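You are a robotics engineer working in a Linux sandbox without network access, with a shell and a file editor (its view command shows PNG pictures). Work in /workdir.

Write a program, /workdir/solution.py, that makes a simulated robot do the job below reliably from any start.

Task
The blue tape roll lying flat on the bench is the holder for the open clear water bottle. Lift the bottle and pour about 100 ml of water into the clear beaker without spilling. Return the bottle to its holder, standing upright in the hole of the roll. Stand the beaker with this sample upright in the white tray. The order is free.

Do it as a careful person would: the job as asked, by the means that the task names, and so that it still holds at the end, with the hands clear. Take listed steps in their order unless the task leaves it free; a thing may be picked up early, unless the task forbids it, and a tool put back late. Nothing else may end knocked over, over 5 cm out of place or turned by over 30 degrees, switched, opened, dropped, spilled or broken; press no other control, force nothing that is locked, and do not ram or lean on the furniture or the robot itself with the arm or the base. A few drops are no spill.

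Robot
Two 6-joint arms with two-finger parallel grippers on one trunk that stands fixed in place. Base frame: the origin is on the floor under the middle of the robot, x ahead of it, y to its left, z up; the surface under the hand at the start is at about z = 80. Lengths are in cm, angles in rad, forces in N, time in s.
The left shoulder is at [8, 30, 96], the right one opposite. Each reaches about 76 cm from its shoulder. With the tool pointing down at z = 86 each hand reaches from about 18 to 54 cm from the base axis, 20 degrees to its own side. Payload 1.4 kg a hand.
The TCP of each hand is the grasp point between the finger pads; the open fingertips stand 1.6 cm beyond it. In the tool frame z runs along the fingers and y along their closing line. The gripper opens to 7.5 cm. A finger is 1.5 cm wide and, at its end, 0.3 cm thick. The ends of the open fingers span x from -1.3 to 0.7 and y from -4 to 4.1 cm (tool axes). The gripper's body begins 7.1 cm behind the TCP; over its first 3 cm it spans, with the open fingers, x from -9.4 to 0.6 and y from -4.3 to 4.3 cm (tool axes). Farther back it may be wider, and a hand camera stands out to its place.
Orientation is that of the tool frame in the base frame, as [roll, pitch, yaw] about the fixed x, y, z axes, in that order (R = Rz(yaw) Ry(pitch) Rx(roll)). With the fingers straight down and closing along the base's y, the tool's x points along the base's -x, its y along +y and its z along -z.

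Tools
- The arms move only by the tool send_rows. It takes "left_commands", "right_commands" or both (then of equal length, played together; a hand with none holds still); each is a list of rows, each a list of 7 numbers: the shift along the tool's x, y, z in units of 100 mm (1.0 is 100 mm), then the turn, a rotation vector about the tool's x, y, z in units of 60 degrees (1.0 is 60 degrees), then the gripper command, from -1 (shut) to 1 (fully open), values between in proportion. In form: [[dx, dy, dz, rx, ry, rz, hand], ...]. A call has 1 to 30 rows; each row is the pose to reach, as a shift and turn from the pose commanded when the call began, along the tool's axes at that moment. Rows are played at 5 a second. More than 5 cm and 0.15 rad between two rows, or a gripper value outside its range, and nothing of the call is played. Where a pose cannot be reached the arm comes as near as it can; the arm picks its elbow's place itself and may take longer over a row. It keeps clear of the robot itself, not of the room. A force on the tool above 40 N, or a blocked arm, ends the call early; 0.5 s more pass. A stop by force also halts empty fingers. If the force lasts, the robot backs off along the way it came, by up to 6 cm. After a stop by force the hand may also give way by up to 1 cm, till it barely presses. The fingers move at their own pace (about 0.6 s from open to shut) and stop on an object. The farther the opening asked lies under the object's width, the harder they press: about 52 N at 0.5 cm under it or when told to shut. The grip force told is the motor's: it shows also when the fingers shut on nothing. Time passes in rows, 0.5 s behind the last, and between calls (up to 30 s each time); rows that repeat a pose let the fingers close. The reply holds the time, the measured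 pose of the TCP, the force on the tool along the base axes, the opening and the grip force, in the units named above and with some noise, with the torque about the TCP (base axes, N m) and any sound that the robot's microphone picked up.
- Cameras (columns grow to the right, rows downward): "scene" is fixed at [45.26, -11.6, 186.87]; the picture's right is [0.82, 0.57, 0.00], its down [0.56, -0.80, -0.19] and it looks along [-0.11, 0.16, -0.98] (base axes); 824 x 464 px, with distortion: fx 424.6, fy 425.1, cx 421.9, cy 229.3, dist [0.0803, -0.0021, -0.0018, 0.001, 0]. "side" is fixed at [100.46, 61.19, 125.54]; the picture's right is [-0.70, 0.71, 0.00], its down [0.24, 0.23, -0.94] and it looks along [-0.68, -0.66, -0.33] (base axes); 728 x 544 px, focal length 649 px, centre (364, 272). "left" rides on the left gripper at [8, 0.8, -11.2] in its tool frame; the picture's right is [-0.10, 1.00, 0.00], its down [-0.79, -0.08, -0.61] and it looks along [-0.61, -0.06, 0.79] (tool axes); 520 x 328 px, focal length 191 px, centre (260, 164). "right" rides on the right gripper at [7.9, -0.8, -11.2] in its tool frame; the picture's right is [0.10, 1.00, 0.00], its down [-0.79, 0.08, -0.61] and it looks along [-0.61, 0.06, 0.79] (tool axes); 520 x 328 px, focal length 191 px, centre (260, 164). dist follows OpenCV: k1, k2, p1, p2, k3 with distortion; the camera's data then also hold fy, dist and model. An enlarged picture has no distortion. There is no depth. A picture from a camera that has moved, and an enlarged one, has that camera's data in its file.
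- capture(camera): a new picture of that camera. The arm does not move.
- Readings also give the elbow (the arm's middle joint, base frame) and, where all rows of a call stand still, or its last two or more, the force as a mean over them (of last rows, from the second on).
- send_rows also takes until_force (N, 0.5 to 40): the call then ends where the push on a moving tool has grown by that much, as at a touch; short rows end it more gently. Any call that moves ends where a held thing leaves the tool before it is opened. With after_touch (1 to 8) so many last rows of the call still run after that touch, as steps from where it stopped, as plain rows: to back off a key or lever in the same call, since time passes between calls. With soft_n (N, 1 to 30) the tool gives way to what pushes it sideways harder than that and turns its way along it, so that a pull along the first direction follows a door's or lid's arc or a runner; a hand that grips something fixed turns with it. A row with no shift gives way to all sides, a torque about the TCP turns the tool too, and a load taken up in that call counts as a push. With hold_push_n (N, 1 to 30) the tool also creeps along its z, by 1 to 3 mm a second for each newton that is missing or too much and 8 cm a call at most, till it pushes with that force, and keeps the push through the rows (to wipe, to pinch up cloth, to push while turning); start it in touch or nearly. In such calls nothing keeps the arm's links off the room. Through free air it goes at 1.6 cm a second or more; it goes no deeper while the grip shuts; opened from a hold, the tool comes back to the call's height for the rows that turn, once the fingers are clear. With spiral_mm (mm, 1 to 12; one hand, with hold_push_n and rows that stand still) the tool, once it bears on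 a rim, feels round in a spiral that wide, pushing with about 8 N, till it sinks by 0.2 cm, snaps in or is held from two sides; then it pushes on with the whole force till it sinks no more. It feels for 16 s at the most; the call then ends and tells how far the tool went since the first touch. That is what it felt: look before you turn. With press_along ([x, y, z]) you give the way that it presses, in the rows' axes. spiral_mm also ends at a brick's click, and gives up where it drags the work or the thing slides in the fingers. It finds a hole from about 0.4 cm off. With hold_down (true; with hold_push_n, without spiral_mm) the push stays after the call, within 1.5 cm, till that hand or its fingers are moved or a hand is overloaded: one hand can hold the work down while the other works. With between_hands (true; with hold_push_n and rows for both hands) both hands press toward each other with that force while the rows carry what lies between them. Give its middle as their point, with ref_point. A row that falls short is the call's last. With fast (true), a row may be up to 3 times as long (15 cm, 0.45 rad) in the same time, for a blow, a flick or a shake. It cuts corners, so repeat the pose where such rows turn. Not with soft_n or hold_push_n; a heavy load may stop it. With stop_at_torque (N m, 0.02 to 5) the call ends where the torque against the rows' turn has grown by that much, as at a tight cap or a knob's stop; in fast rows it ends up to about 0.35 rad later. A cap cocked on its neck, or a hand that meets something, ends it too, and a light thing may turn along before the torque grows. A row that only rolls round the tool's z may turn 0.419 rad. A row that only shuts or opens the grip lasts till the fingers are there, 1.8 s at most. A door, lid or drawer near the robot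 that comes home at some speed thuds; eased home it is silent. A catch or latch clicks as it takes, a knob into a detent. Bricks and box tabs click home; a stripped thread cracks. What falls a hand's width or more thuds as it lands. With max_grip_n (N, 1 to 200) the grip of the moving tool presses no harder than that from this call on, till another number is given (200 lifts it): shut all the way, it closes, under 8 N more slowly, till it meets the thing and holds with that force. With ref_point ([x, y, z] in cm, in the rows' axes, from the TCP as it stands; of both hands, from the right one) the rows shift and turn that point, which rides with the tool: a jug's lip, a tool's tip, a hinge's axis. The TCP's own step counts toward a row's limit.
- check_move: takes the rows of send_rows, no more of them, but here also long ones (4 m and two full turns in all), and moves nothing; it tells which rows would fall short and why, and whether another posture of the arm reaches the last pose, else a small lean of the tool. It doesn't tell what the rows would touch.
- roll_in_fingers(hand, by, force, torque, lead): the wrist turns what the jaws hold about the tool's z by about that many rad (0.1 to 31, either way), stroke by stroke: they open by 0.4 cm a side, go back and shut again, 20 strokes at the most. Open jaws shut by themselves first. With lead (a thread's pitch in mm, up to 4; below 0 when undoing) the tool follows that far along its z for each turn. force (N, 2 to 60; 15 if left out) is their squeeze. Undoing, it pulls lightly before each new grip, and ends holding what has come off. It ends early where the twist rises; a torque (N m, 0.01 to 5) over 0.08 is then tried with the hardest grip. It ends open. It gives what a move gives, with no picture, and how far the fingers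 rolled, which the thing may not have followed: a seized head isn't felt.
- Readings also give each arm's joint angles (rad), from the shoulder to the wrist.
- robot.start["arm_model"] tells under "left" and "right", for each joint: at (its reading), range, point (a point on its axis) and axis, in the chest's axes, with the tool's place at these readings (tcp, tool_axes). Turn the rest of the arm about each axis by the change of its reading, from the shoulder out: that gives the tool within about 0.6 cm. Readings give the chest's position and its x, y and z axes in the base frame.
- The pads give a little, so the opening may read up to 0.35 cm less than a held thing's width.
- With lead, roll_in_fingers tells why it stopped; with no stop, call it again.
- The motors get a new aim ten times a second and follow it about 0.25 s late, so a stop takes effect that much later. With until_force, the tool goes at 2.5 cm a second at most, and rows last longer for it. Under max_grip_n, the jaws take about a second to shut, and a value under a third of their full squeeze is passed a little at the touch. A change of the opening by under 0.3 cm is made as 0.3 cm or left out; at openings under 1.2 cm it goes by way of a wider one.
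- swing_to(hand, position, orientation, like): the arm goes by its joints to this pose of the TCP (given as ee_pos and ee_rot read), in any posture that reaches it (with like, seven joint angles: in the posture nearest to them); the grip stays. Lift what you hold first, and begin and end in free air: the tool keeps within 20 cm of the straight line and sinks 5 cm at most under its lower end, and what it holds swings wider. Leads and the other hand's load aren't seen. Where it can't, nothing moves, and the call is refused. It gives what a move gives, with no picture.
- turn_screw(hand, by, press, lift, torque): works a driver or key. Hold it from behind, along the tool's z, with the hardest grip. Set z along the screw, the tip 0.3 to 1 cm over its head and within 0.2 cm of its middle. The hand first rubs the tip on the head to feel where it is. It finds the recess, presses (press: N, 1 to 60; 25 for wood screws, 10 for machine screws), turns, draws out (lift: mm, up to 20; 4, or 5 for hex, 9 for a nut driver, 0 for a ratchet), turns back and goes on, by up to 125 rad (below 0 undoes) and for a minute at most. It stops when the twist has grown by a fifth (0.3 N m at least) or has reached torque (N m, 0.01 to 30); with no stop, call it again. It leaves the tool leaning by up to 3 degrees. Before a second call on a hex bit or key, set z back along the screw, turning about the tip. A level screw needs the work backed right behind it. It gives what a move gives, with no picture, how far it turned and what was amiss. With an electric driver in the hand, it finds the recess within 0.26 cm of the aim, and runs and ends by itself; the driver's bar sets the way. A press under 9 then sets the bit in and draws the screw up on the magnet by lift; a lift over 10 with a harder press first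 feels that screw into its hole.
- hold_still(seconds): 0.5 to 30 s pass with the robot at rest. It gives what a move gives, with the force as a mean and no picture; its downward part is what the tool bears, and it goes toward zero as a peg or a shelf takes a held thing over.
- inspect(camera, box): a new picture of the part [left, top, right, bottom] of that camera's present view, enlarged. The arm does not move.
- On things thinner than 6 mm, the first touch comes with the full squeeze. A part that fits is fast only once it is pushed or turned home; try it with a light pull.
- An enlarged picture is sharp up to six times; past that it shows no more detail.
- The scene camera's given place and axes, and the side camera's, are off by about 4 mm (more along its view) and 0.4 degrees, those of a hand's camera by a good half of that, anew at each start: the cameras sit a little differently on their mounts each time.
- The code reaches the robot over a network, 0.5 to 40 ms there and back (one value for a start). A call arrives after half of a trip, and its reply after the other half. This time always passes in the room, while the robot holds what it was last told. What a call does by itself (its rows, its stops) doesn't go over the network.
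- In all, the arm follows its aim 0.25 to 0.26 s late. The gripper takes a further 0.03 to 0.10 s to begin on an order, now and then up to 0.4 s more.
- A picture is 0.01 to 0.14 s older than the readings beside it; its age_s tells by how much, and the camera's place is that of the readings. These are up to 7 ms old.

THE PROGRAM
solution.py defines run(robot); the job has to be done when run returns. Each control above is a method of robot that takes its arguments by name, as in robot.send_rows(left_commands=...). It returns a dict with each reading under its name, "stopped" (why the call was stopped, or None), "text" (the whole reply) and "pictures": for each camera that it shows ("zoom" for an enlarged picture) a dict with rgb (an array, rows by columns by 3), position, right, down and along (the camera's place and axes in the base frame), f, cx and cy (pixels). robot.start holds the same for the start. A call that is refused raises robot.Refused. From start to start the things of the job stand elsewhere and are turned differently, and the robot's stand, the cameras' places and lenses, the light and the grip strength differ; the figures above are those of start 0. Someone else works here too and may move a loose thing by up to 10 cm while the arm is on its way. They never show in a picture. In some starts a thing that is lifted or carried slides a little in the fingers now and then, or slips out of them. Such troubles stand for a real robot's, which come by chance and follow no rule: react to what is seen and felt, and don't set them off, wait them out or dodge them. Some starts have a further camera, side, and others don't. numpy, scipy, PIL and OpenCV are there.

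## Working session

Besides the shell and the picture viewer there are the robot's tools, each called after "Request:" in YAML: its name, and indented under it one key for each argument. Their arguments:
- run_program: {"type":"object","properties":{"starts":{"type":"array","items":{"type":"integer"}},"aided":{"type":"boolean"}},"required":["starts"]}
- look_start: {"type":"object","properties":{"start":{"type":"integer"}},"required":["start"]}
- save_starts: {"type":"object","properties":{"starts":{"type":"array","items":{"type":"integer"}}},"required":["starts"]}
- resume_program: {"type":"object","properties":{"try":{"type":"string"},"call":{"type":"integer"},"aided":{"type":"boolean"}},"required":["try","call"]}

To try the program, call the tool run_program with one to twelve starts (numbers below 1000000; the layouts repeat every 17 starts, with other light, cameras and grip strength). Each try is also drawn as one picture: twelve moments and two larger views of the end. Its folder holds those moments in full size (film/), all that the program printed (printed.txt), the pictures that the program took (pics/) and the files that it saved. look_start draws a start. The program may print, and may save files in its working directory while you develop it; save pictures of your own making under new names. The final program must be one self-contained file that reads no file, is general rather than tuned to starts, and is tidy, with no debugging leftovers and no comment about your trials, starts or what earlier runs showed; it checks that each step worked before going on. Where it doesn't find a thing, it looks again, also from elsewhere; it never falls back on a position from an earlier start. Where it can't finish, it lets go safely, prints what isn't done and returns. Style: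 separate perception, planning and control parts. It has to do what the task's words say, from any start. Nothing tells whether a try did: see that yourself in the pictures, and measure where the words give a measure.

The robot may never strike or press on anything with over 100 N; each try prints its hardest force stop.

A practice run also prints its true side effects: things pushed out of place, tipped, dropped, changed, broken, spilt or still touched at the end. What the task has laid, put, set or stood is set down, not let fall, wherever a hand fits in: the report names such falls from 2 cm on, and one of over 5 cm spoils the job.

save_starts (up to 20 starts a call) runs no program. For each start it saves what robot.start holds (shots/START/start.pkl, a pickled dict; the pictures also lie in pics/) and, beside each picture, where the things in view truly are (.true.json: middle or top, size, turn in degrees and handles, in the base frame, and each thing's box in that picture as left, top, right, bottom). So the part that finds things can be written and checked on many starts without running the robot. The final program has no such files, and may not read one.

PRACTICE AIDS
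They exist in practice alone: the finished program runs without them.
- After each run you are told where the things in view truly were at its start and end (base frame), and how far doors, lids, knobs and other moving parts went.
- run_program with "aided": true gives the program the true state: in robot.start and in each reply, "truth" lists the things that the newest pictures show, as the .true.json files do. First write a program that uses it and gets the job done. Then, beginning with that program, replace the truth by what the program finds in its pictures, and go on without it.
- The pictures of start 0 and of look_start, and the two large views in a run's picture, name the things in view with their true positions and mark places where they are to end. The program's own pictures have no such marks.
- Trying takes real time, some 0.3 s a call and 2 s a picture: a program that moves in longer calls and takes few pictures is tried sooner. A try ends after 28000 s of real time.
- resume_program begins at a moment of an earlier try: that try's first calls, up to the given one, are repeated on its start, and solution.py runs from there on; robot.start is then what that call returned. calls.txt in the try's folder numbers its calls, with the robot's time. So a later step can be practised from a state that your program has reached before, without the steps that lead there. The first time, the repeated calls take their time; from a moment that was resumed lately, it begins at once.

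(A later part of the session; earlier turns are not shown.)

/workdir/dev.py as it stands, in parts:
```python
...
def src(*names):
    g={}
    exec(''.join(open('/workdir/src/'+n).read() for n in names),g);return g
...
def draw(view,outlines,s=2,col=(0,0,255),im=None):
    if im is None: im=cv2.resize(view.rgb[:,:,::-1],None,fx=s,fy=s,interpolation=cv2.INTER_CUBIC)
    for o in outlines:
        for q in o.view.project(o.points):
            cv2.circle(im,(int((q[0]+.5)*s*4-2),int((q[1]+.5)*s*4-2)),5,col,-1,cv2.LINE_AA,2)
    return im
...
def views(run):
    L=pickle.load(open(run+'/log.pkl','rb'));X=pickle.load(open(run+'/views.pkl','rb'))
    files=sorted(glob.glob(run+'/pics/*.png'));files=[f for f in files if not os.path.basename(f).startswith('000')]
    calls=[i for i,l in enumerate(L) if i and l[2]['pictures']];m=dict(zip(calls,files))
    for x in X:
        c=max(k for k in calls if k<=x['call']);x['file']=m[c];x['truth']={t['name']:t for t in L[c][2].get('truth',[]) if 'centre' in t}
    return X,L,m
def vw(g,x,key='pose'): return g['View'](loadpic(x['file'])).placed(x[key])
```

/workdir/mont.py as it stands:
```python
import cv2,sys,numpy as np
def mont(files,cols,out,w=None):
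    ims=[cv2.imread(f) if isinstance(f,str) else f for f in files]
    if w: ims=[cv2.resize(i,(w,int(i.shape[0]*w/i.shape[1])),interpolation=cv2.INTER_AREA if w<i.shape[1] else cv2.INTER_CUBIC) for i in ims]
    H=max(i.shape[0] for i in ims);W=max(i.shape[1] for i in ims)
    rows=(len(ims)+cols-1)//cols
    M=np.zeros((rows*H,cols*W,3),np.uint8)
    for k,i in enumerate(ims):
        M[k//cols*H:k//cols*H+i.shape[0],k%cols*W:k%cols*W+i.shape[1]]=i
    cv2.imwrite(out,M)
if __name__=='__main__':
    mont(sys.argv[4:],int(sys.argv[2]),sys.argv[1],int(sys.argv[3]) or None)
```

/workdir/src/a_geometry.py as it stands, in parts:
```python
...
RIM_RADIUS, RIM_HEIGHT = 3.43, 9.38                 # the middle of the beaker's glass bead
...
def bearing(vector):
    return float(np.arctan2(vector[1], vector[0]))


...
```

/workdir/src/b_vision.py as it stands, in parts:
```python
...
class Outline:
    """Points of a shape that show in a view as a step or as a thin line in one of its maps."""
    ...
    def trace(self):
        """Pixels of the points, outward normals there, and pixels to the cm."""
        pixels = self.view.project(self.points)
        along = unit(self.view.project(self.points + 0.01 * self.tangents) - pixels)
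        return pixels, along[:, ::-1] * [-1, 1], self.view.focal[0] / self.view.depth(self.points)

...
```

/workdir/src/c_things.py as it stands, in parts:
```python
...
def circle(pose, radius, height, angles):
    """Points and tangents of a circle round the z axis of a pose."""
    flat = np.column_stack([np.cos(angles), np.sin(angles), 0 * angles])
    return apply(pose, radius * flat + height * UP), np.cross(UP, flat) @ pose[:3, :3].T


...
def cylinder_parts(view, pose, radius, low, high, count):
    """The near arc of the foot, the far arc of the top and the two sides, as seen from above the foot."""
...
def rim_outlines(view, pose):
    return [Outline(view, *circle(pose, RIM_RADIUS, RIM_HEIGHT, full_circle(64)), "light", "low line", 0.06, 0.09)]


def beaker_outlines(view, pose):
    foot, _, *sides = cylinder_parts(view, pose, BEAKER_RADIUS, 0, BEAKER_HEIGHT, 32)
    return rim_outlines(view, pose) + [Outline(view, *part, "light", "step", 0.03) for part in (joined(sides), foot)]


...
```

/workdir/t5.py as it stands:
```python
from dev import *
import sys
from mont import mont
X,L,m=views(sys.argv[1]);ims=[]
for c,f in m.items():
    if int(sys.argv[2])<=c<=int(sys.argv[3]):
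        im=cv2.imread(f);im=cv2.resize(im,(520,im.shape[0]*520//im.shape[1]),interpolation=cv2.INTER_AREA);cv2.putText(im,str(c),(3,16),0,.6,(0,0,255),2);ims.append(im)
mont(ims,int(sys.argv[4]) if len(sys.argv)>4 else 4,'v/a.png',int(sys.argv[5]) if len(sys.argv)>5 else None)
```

Request:
run_program:
  starts: [2,8]
  aided: true

```text
start 2: the program ran to its end; ended at 60 s after 48 calls; force stops 0; side effects: water bottle is still touched; picture: runs/011_start2/film.png
truly, at the start (base frame, cm): rinse water bottle middle [48.0, -24.0, 88.4], turned 90.0 degrees; lab beaker middle [43.6, -2.8, 84.7], turned 55.0 degrees; masking tape middle [48.5, -24.0, 81.2], turned 90.0 degrees; weighing tray top [43.7, 24.7, 80.4], turned -128.0 degrees; weighing tray middle [43.7, 24.7, 81.7], turned -128.0 degrees; lid middle [45.0, -37.0, 80.8], turned 90.0 degrees; tester power switch middle [63.0, 29.8, 86.4], turned to 60.0 degrees (shut 0.0, open 60.0); mode dial middle [63.0, 23.0, 86.4], turned to 0.0 degrees (shut 0.0, open 120.0); reset button middle [60.5, 15.5, 86.0], slid to -0.0 (shut 0.0, open 0.4); print button middle [65.8, 40.7, 89.0], slid to -0.0 (shut 0.0, open 0.4); start button middle [60.5, 9.7, 86.0], slid to -0.0 (shut 0.0, open 0.4); printer switch middle [66.6, 46.5, 89.5], turned to 60.0 degrees (shut 0.0, open 60.0); empty-socket board middle [62.0, -29.0, 81.0], turned 90.0 degrees; rework tray middle [62.0, -35.0, 81.1], turned 90.0 degrees; emergency stop button middle [67.0, 10.5, 87.8], slid to 0.0 (shut 0.0, open 0.8); empty-socket board middle [62.0, -41.0, 81.0], turned 88.0 degrees
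truly, at the end (base frame, cm): rinse water bottle middle [48.5, -24.0, 92.5], turned 90.0 degrees; lab beaker middle [43.6, -2.8, 84.7], turned 55.0 degrees; masking tape middle [48.3, -24.0, 81.2], turned 90.0 degrees; weighing tray top [43.7, 24.7, 80.4], turned -128.0 degrees; lid middle [45.0, -37.0, 80.8], turned 90.0 degrees; empty-socket board middle [62.0, -29.0, 81.0], turned 90.0 degrees; rework tray middle [62.0, -35.0, 81.1], turned 90.0 degrees; plug-in relay middle [63.5, -14.5, 81.0], turned 90.0 degrees; relay tray middle [62.0, -12.0, 80.9], turned 90.0 degrees; plug-in relay middle [60.5, -9.5, 81.0], turned 90.0 degrees; empty-socket board middle [62.0, -41.0, 81.0], turned 88.0 degrees; weighing tray middle [43.7, 24.7, 81.7], turned -128.0 degrees; start button middle [60.5, 9.7, 86.0], slid to -0.0 (shut 0.0, open 0.4); reset button middle [60.5, 15.5, 86.0], slid to -0.0 (shut 0.0, open 0.4); emergency stop button middle [67.0, 10.5, 87.8], slid to 0.0 (shut 0.0, open 0.8); mode dial middle [63.0, 23.0, 86.4], turned to 0.0 degrees (shut 0.0, open 120.0)
truly, parts that move: tester power switch turns from 0 (shut) to 60 (open) degrees: 60 at the start, 60 to 60 on the way, 60 at the end; mode dial turns from 0 (shut) to 120 (open) degrees: 0 at the start, 0 to 0 on the way, 0 at the end; reset button slides from 0 (shut) to 4 (open) mm: -0 at the start, -0 to -0 on the way, -0 at the end; print button slides from 0 (shut) to 4 (open) mm: -0 at the start, -0 to -0 on the way, -0 at the end; start button slides from 0 (shut) to 4 (open) mm: -0 at the start, -0 to -0 on the way, -0 at the end; printer switch turns from 0 (shut) to 60 (open) degrees: 60 at the start, 60 to 60 on the way, 60 at the end; emergency stop button slides from 0 (shut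) to 8 (open) mm: 0 at the start, 0 to 0 on the way, 0 at the end; bench scale tare button slides from 0 (shut) to 2 (open) mm: -0 at the start, -0 to -0 on the way, -0 at the end
Not done: the roll has been moved

start 8: the program ran to its end; ended at 88 s after 69 calls; force stops 0; side effects: water bottle is still touched; picture: runs/011_start8/film.png
truly, at the start (base frame, cm): rinse water bottle middle [43.0, -14.0, 88.4], turned 90.0 degrees; lab beaker middle [41.3, 8.0, 84.7], turned -144.0 degrees; masking tape middle [43.5, -14.0, 81.2], turned 90.0 degrees; weighing tray top [43.9, 21.1, 80.4], turned 0.0 degrees; lid middle [40.0, -27.0, 80.8], turned 90.0 degrees; weighing tray middle [43.9, 21.1, 81.7], turned 0.0 degrees; reset button middle [55.5, 25.5, 86.0], slid to -0.0 (shut 0.0, open 0.4); mode dial middle [58.0, 33.0, 86.4], turned to 0.0 degrees (shut 0.0, open 120.0); start button middle [55.5, 19.7, 86.0], slid to -0.0 (shut 0.0, open 0.4); empty-socket board middle [57.0, -31.0, 81.0], turned 88.0 degrees; rework tray middle [57.0, -25.0, 81.1], turned 90.0 degrees; tester power switch middle [58.0, 39.8, 86.4], turned to 60.0 degrees (shut 0.0, open 60.0); empty-socket board middle [57.0, -19.0, 81.0], turned 90.0 degrees; emergency stop button middle [62.0, 20.5, 87.8], slid to 0.0 (shut 0.0, open 0.8); print button middle [60.8, 50.7, 89.0], slid to -0.0 (shut 0.0, open 0.4); pass tray middle [57.0, -54.0, 81.1], turned 90.0 degrees
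truly, at the end (base frame, cm): rinse water bottle middle [43.4, -14.1, 92.3], turned 99.0 degrees; lab beaker middle [41.3, 8.0, 84.7], turned -144.0 degrees; masking tape middle [43.3, -14.1, 81.2], turned 90.0 degrees; weighing tray top [43.9, 21.1, 80.4], turned 0.0 degrees; lid middle [40.0, -27.0, 80.8], turned 90.0 degrees; empty-socket board middle [57.0, -19.0, 81.0], turned 90.0 degrees; weighing tray middle [43.9, 21.1, 81.7], turned 0.0 degrees; rework tray middle [57.0, -25.0, 81.1], turned 90.0 degrees; plug-in relay middle [58.5, -4.5, 81.0], turned 90.0 degrees; relay tray middle [57.0, -2.0, 80.9], turned 90.0 degrees; plug-in relay middle [55.5, 0.5, 81.0], turned 90.0 degrees; empty-socket board middle [57.0, -31.0, 81.0], turned 88.0 degrees; start button middle [55.5, 19.7, 86.0], slid to -0.0 (shut 0.0, open 0.4); reset button middle [55.5, 25.5, 86.0], slid to -0.0 (shut 0.0, open 0.4); emergency stop button middle [62.0, 20.5, 87.8], slid to 0.0 (shut 0.0, open 0.8); mode dial middle [58.0, 33.0, 86.4], turned to 0.0 degrees (shut 0.0, open 120.0)
truly, parts that move: reset button slides from 0 (shut) to 4 (open) mm: -0 at the start, -0 to -0 on the way, -0 at the end; mode dial turns from 0 (shut) to 120 (open) degrees: 0 at the start, 0 to 0 on the way, 0 at the end; start button slides from 0 (shut) to 4 (open) mm: -0 at the start, -0 to -0 on the way, -0 at the end; tester power switch turns from 0 (shut) to 60 (open) degrees: 60 at the start, 60 to 60 on the way, 60 at the end; emergency stop button slides from 0 (shut) to 8 (open) mm: 0 at the start, 0 to 0 on the way, 0 at the end; print button slides from 0 (shut) to 4 (open) mm: -0 at the start, -0 to -0 on the way, -0 at the end; printer switch turns from 0 (shut) to 60 (open) degrees: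 60 at the start, 60 to 60 on the way, 60 at the end; outer clamp bar turns from 0 (shut) to 88 (open) degrees: 0 at the start, 0 to 0 on the way, 0 at the end
Not done: the roll has been moved
```

```bash
cd /workdir && tail -n +6 runs/011_start2/trace.txt|cut -c1-170; grep -E "pour|hold|cal right" runs/011_start8/trace.txt | tail -n 12|cut -c1-170; python3 t5.py runs/011_start2 30 48 4 480; cp v/a.png v/b.png; python3 t5.py runs/011_start8 54 70 4 480
```

```text
[10] cal left beaker True [0.22 0.45 0.12] [ 0.31  0.24  0.12 -0.69  0.7  -4.45] [ 0.19 -0.82 -0.27] d [ 0.57 -0.44 -0.29]
[12] cal left beaker True [0.12 0.5  0.16 0.   0.08] [ 0.31  0.25  0.08 -0.2   0.28 -5.04] [ 0.22 -0.73 -0.3 ] d [0.21 0.14 0.08]
[13] cal left beaker True [0.16 0.52 0.16 0.   0.09] [ 0.3   0.27  0.11 -0.17  0.03 -4.73] [ 0.2  -0.7  -0.37] d [-0.01  0.04 -0.06]
[15] scene bottle [ 48.39 -23.86] 1.0 vs[+0.39 +0.14 +0.00] tilt 0.0/0
[16] cal right tape roll True [0.58 0.29 0.66] [-0.13 -0.36 -0.2  -2.27 -0.73  3.29] [0.17 0.   0.78] d [-0.05  0.33  0.09]
[18] cal right tape roll True [0.33 0.46 0.47] [-0.12 -0.25  0.01 -2.58 -0.91  3.03] [-0.14  0.02  1.1 ] d [-0.16 -0.04  0.05]
[21] cal right tape roll True [0.19 0.62 0.53] [-0.12 -0.28  0.16 -2.55 -0.91  2.98] [-0.15  0.03  1.18] d [-0.02  0.01  0.09]
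[24] cal right tape roll True [0.21 0.65 0.19] [-0.08 -0.33  0.26 -2.43 -0.88  3.07] [-0.24  0.14  1.19] d [-0.1   0.12  0.05]
[34] hold bottle [0.84 0.67] [-0.18 -0.05 -0.07] [ 0.07 -1.96 -0.14] W 2.87 open 6.64 vs[+0.33 -0.02 +0.36] tilt 1.9/0
[39] pour t 44.8 None [205.33   0.41] W 2.69 vs[+0.41 +0.06 +0.31] tilt 56.1/57
[41] pour t 49.5 None [211.18   0.41] W 0.74 vs[+0.33 +0.26 +0.33] tilt 61.4/63
[48] cal right tape roll False [0.25 0.21] [-0.08 -0.33  0.26 -2.43 -0.88  3.07] [-0.21  0.14  1.16] d [0. 0. 0.]
[38] pour t 44.1 [ 0.3  -0.16 -0.81] [0.   0.61] W 2.56 vs[-0.02 +0.29 +0.59] tilt 56.1/57
[40] pour t 45.7 [ 0.3  -0.26 -0.84] [0.   0.62] W 2.56 vs[-0.09 +0.43 +0.59] tilt 61.9/63
[42] pour t 49.3 [ 0.34 -0.27 -0.87] [0.   0.62] W 2.55 vs[-0.15 +0.45 +0.53] tilt 68.2/69
[44] pour t 52.2 [ 0.33 -0.24 -0.86] [0.   0.62] W 2.55 vs[-0.15 +0.45 +0.60] tilt 70.4/71
[46] pour t 55.2 [ 0.12 -0.12 -0.84] [0.   0.61] W 2.55 vs[-0.03 +0.35 +0.52] tilt 72.7/74
[48] pour t 58.1 [-0.09  0.04 -0.81] [0.   0.61] W 2.55 vs[-0.01 +0.21 +0.58] tilt 74.6/76
[50] pour t 61.1 [-0.25  0.19 -0.81] [0.  0.6] W 2.55 vs[+0.09 +0.24 +0.58] tilt 76.6/78
[52] pour t 64.0 [-0.3   0.2  -0.83] [0.   0.59] W 2.55 vs[+0.05 +0.23 +0.60] tilt 78.9/80
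[54] pour t 67.0 [-0.41  0.27 -0.85] [0.   0.58] W 2.55 vs[+0.06 +0.25 +0.52] tilt 81.2/82
[56] pour t 70.0 [-0.32  0.19 -0.91] [220.36   0.42] W 2.55 vs[-0.02 +0.19 +0.58] tilt 83.4/85
[58] pour t 74.3 [ 0.15 -0.08 -0.89] [5.01 0.84] W 0.26 vs[-0.06 +0.31 +0.64] tilt 61.3/62
[69] cal right tape roll False [0.27 0.15] [ 0.32 -0.12  0.19 -1.96  1.2  -5.43] [-0.3   0.38  0.86] d [0. 0. 0.]
```

View /workdir/v/b.png

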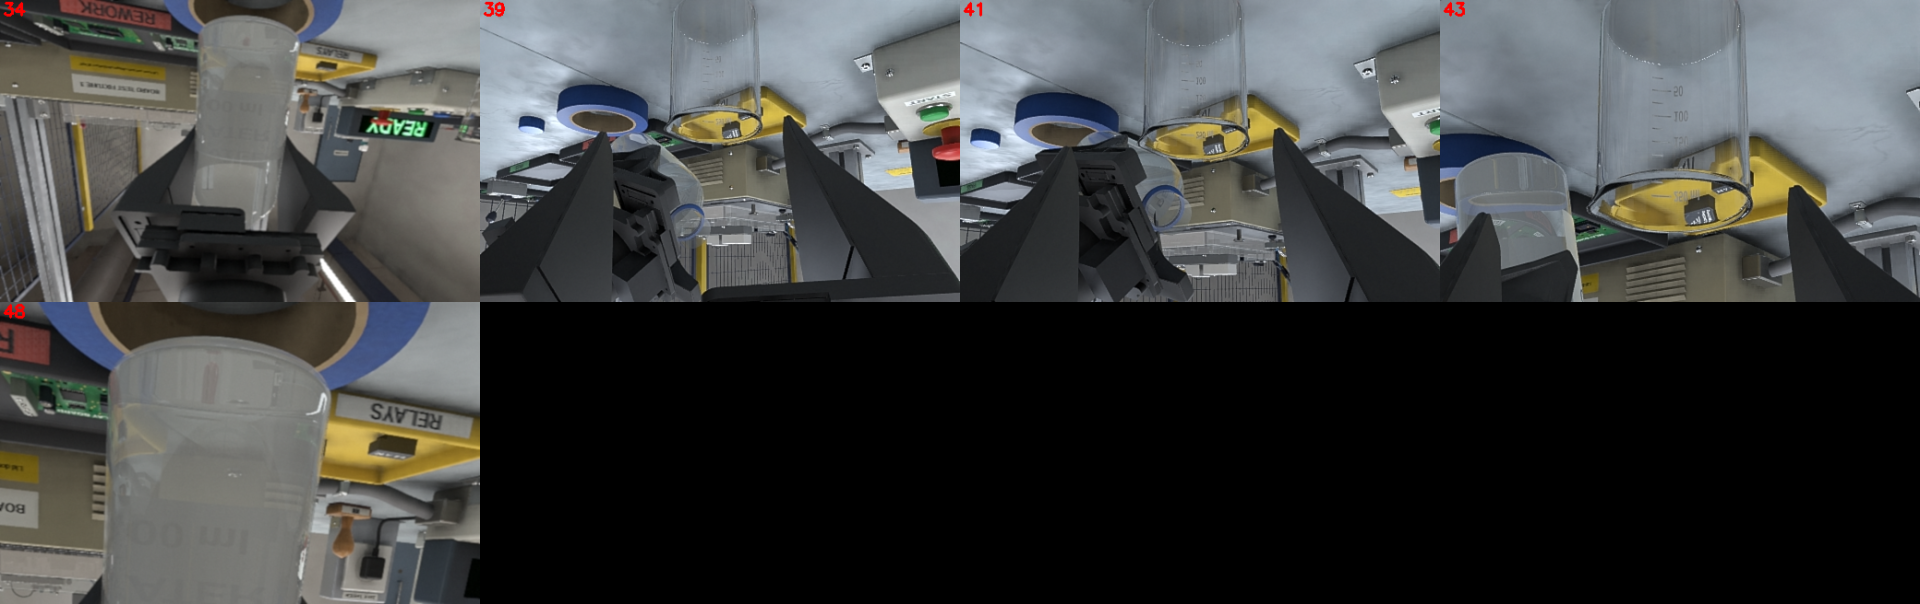

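View /workdir/v/a.png

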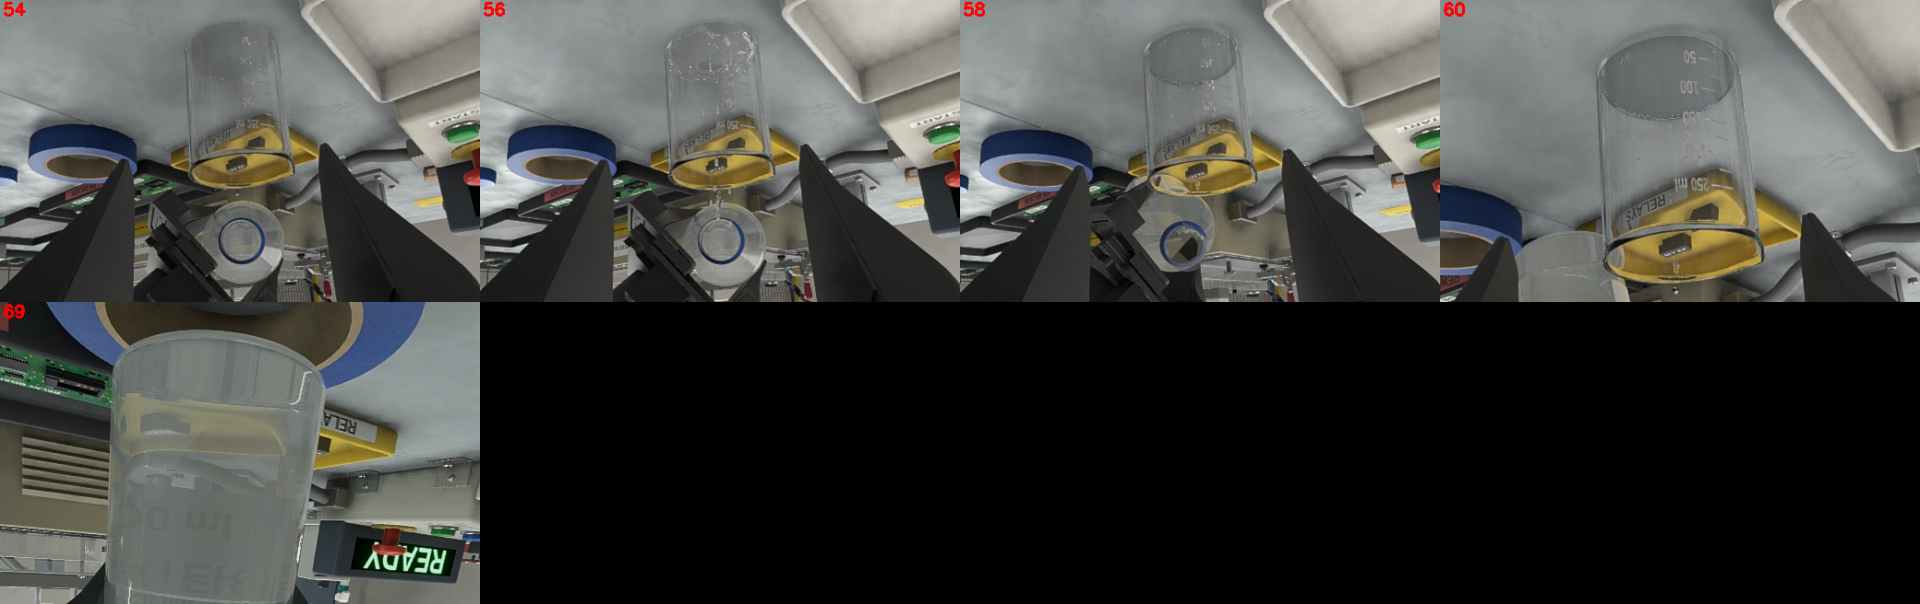

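```bash
cd /workdir && cat > t6.py <<'E'
from dev import *
import sys
from mont import mont
g=src('a_geometry.py','b_vision.py','c_things.py');globals().update(g)
OL={'tape roll':roll_outlines,'bottle':collar_outlines,'beaker':beaker_outlines,'tray':tray_outlines}
ims=[]
for a in sys.argv[3:]:
    run,cs=a.split(':');X,L,m=views(glob.glob('runs/'+run+'*')[0])
    for x in X:
        if str(x['call']) in cs.split(','):
            if x['tag']=='cal':
                v=vw(g,x);im=draw(v,[o for n,p in x['things'].items() for o in OL[n](v,p)],2,(0,200,0))
                v=vw(g,x,'after');im=draw(v,[o for n,p in x['things'].items() for o in OL[n](v,p)],2,im=im)
            elif x['tag']=='hold':
                v=vw(g,x);im=draw(v,{'bottle':bottle_body_outlines,'beaker':beaker_outlines}[x['name']](v,x['thing']),2)
            else:
                v=vw(g,x);im=draw(v,beaker_outlines(v,x['beaker']),2)
            ims.append(im)
mont(ims,int(sys.argv[1]),'v/a.png',int(sys.argv[2]))
E
python3 t6.py 2 900 011_start2:10,12,34,48
```

```text
(no output)
```

View /workdir/v/a.png

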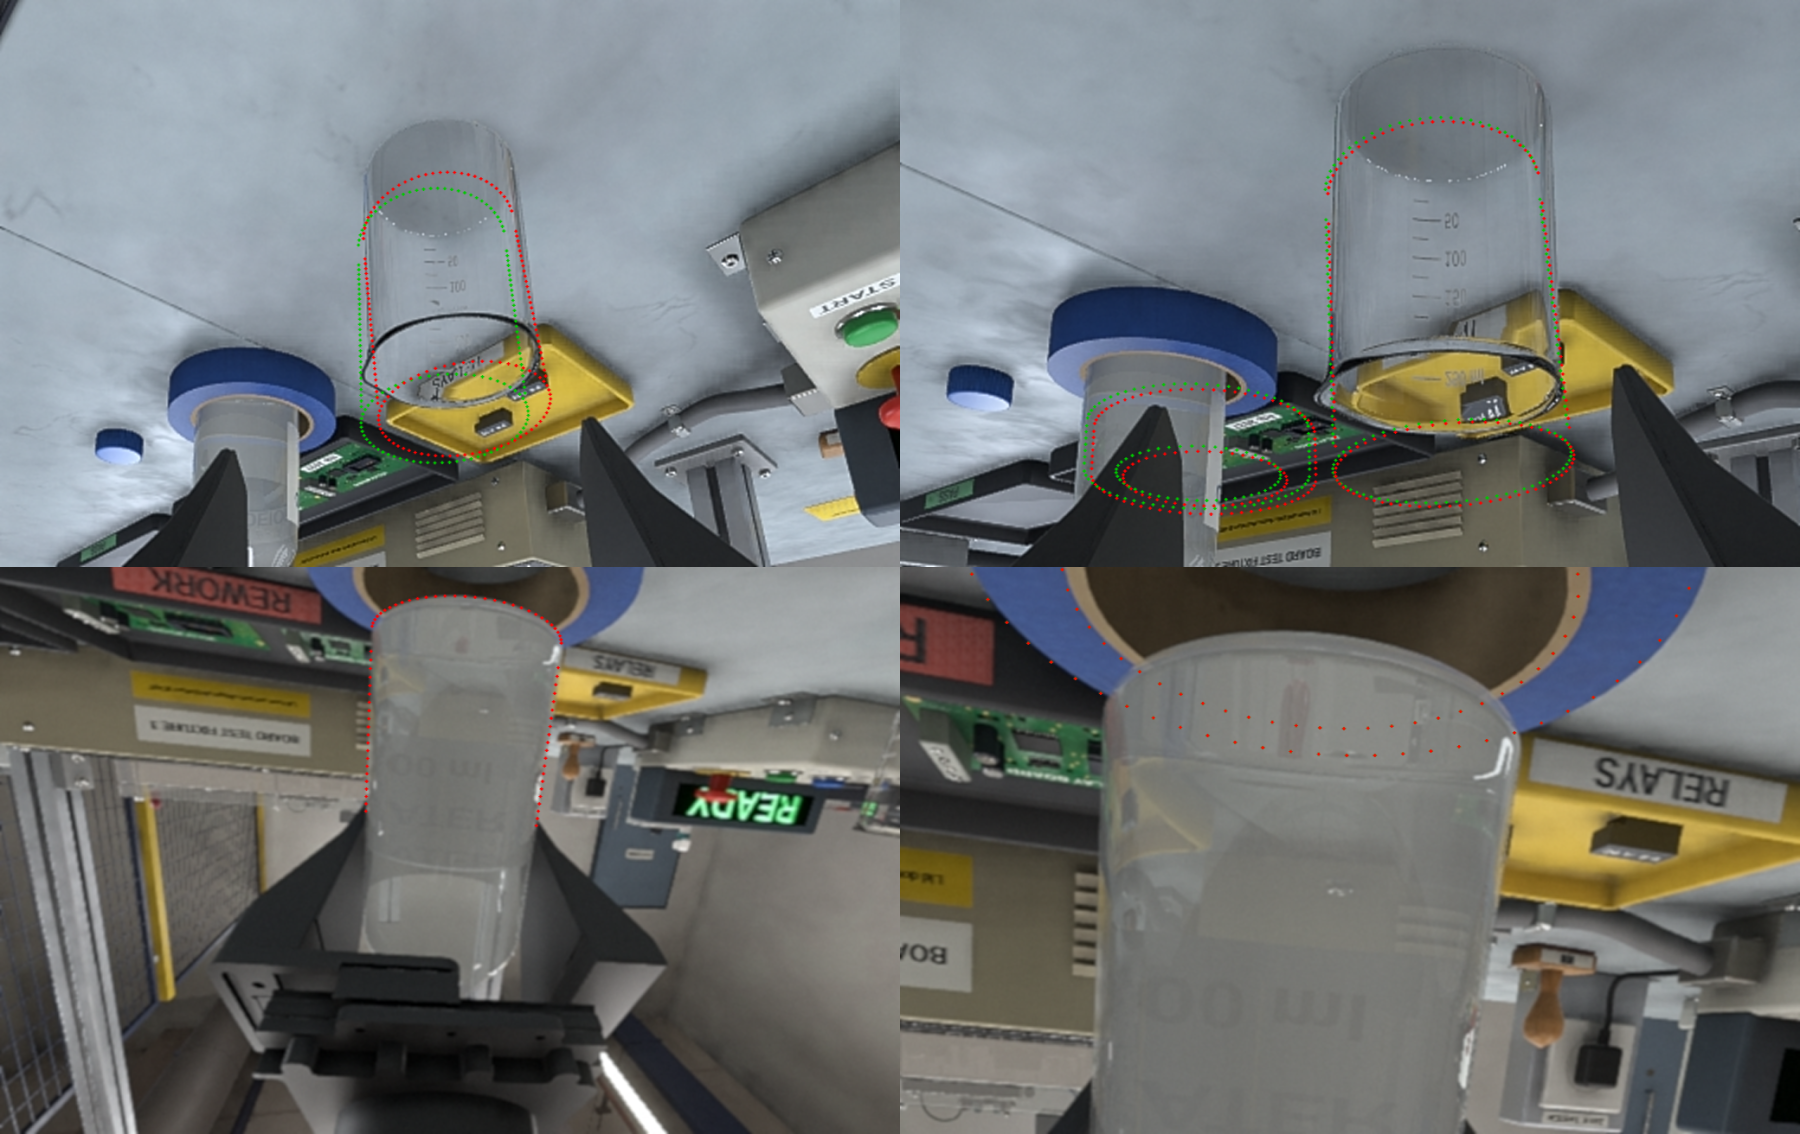

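```bash
cd /workdir && cat > t7.py <<'E'
from dev import *
from mont import mont
g=src('a_geometry.py','b_vision.py','c_things.py');globals().update(g)
ims=[]
for run,cs in(('010_start1',(10,13)),('011_start8',(10,13))):
    X,L,m=views('runs/'+run)
    for x in X:
        if x['call'] in cs and x['tag']=='cal':
            v=vw(g,x,'after');K=x['things']['beaker'];fa=bearing(v.eye-K[:3,3])
            o=Outline(v,*circle(K,RIM_RADIUS,RIM_HEIGHT,fa+np.linspace(-np.pi,np.pi,360)),'light','low line',.06,.09)
            p,n,sc=o.trace();off=np.arange(-.6,.6,.015)
            q=(p[None]+off[:,None,None]*(n*sc[:,None])[None]).astype(np.float32)
            im=cv2.remap(v.rgb[:,:,::-1],q[...,0],q[...,1],cv2.INTER_CUBIC);im=cv2.resize(im,None,fx=2,fy=2)
            im[80,::8]=(0,0,255);ims.append(im)
            foot,_,*sides=cylinder_parts(v,K,3.4,0,9.5,120);row=[]
            for pts,tan in(foot,*[(np.repeat(a,4,0),np.repeat(b,4,0)) for a,b in sides]):
                p,n,sc=Outline(v,pts,tan,'light','step',.03).trace()
                q=(p[None]+off[:,None,None]*(n*sc[:,None])[None]).astype(np.float32);row.append(cv2.remap(v.rgb[:,:,::-1],q[...,0],q[...,1],cv2.INTER_CUBIC))
            im=cv2.resize(np.hstack(row),None,fx=2,fy=2);im=np.clip((im.astype(float)-im.mean())*2.5+128,0,255).astype(np.uint8);im[80,::8]=(0,0,255);ims.append(im)
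mont(ims,2,'v/a.png')
E
python3 t7.py
```

```text
(no output)
```

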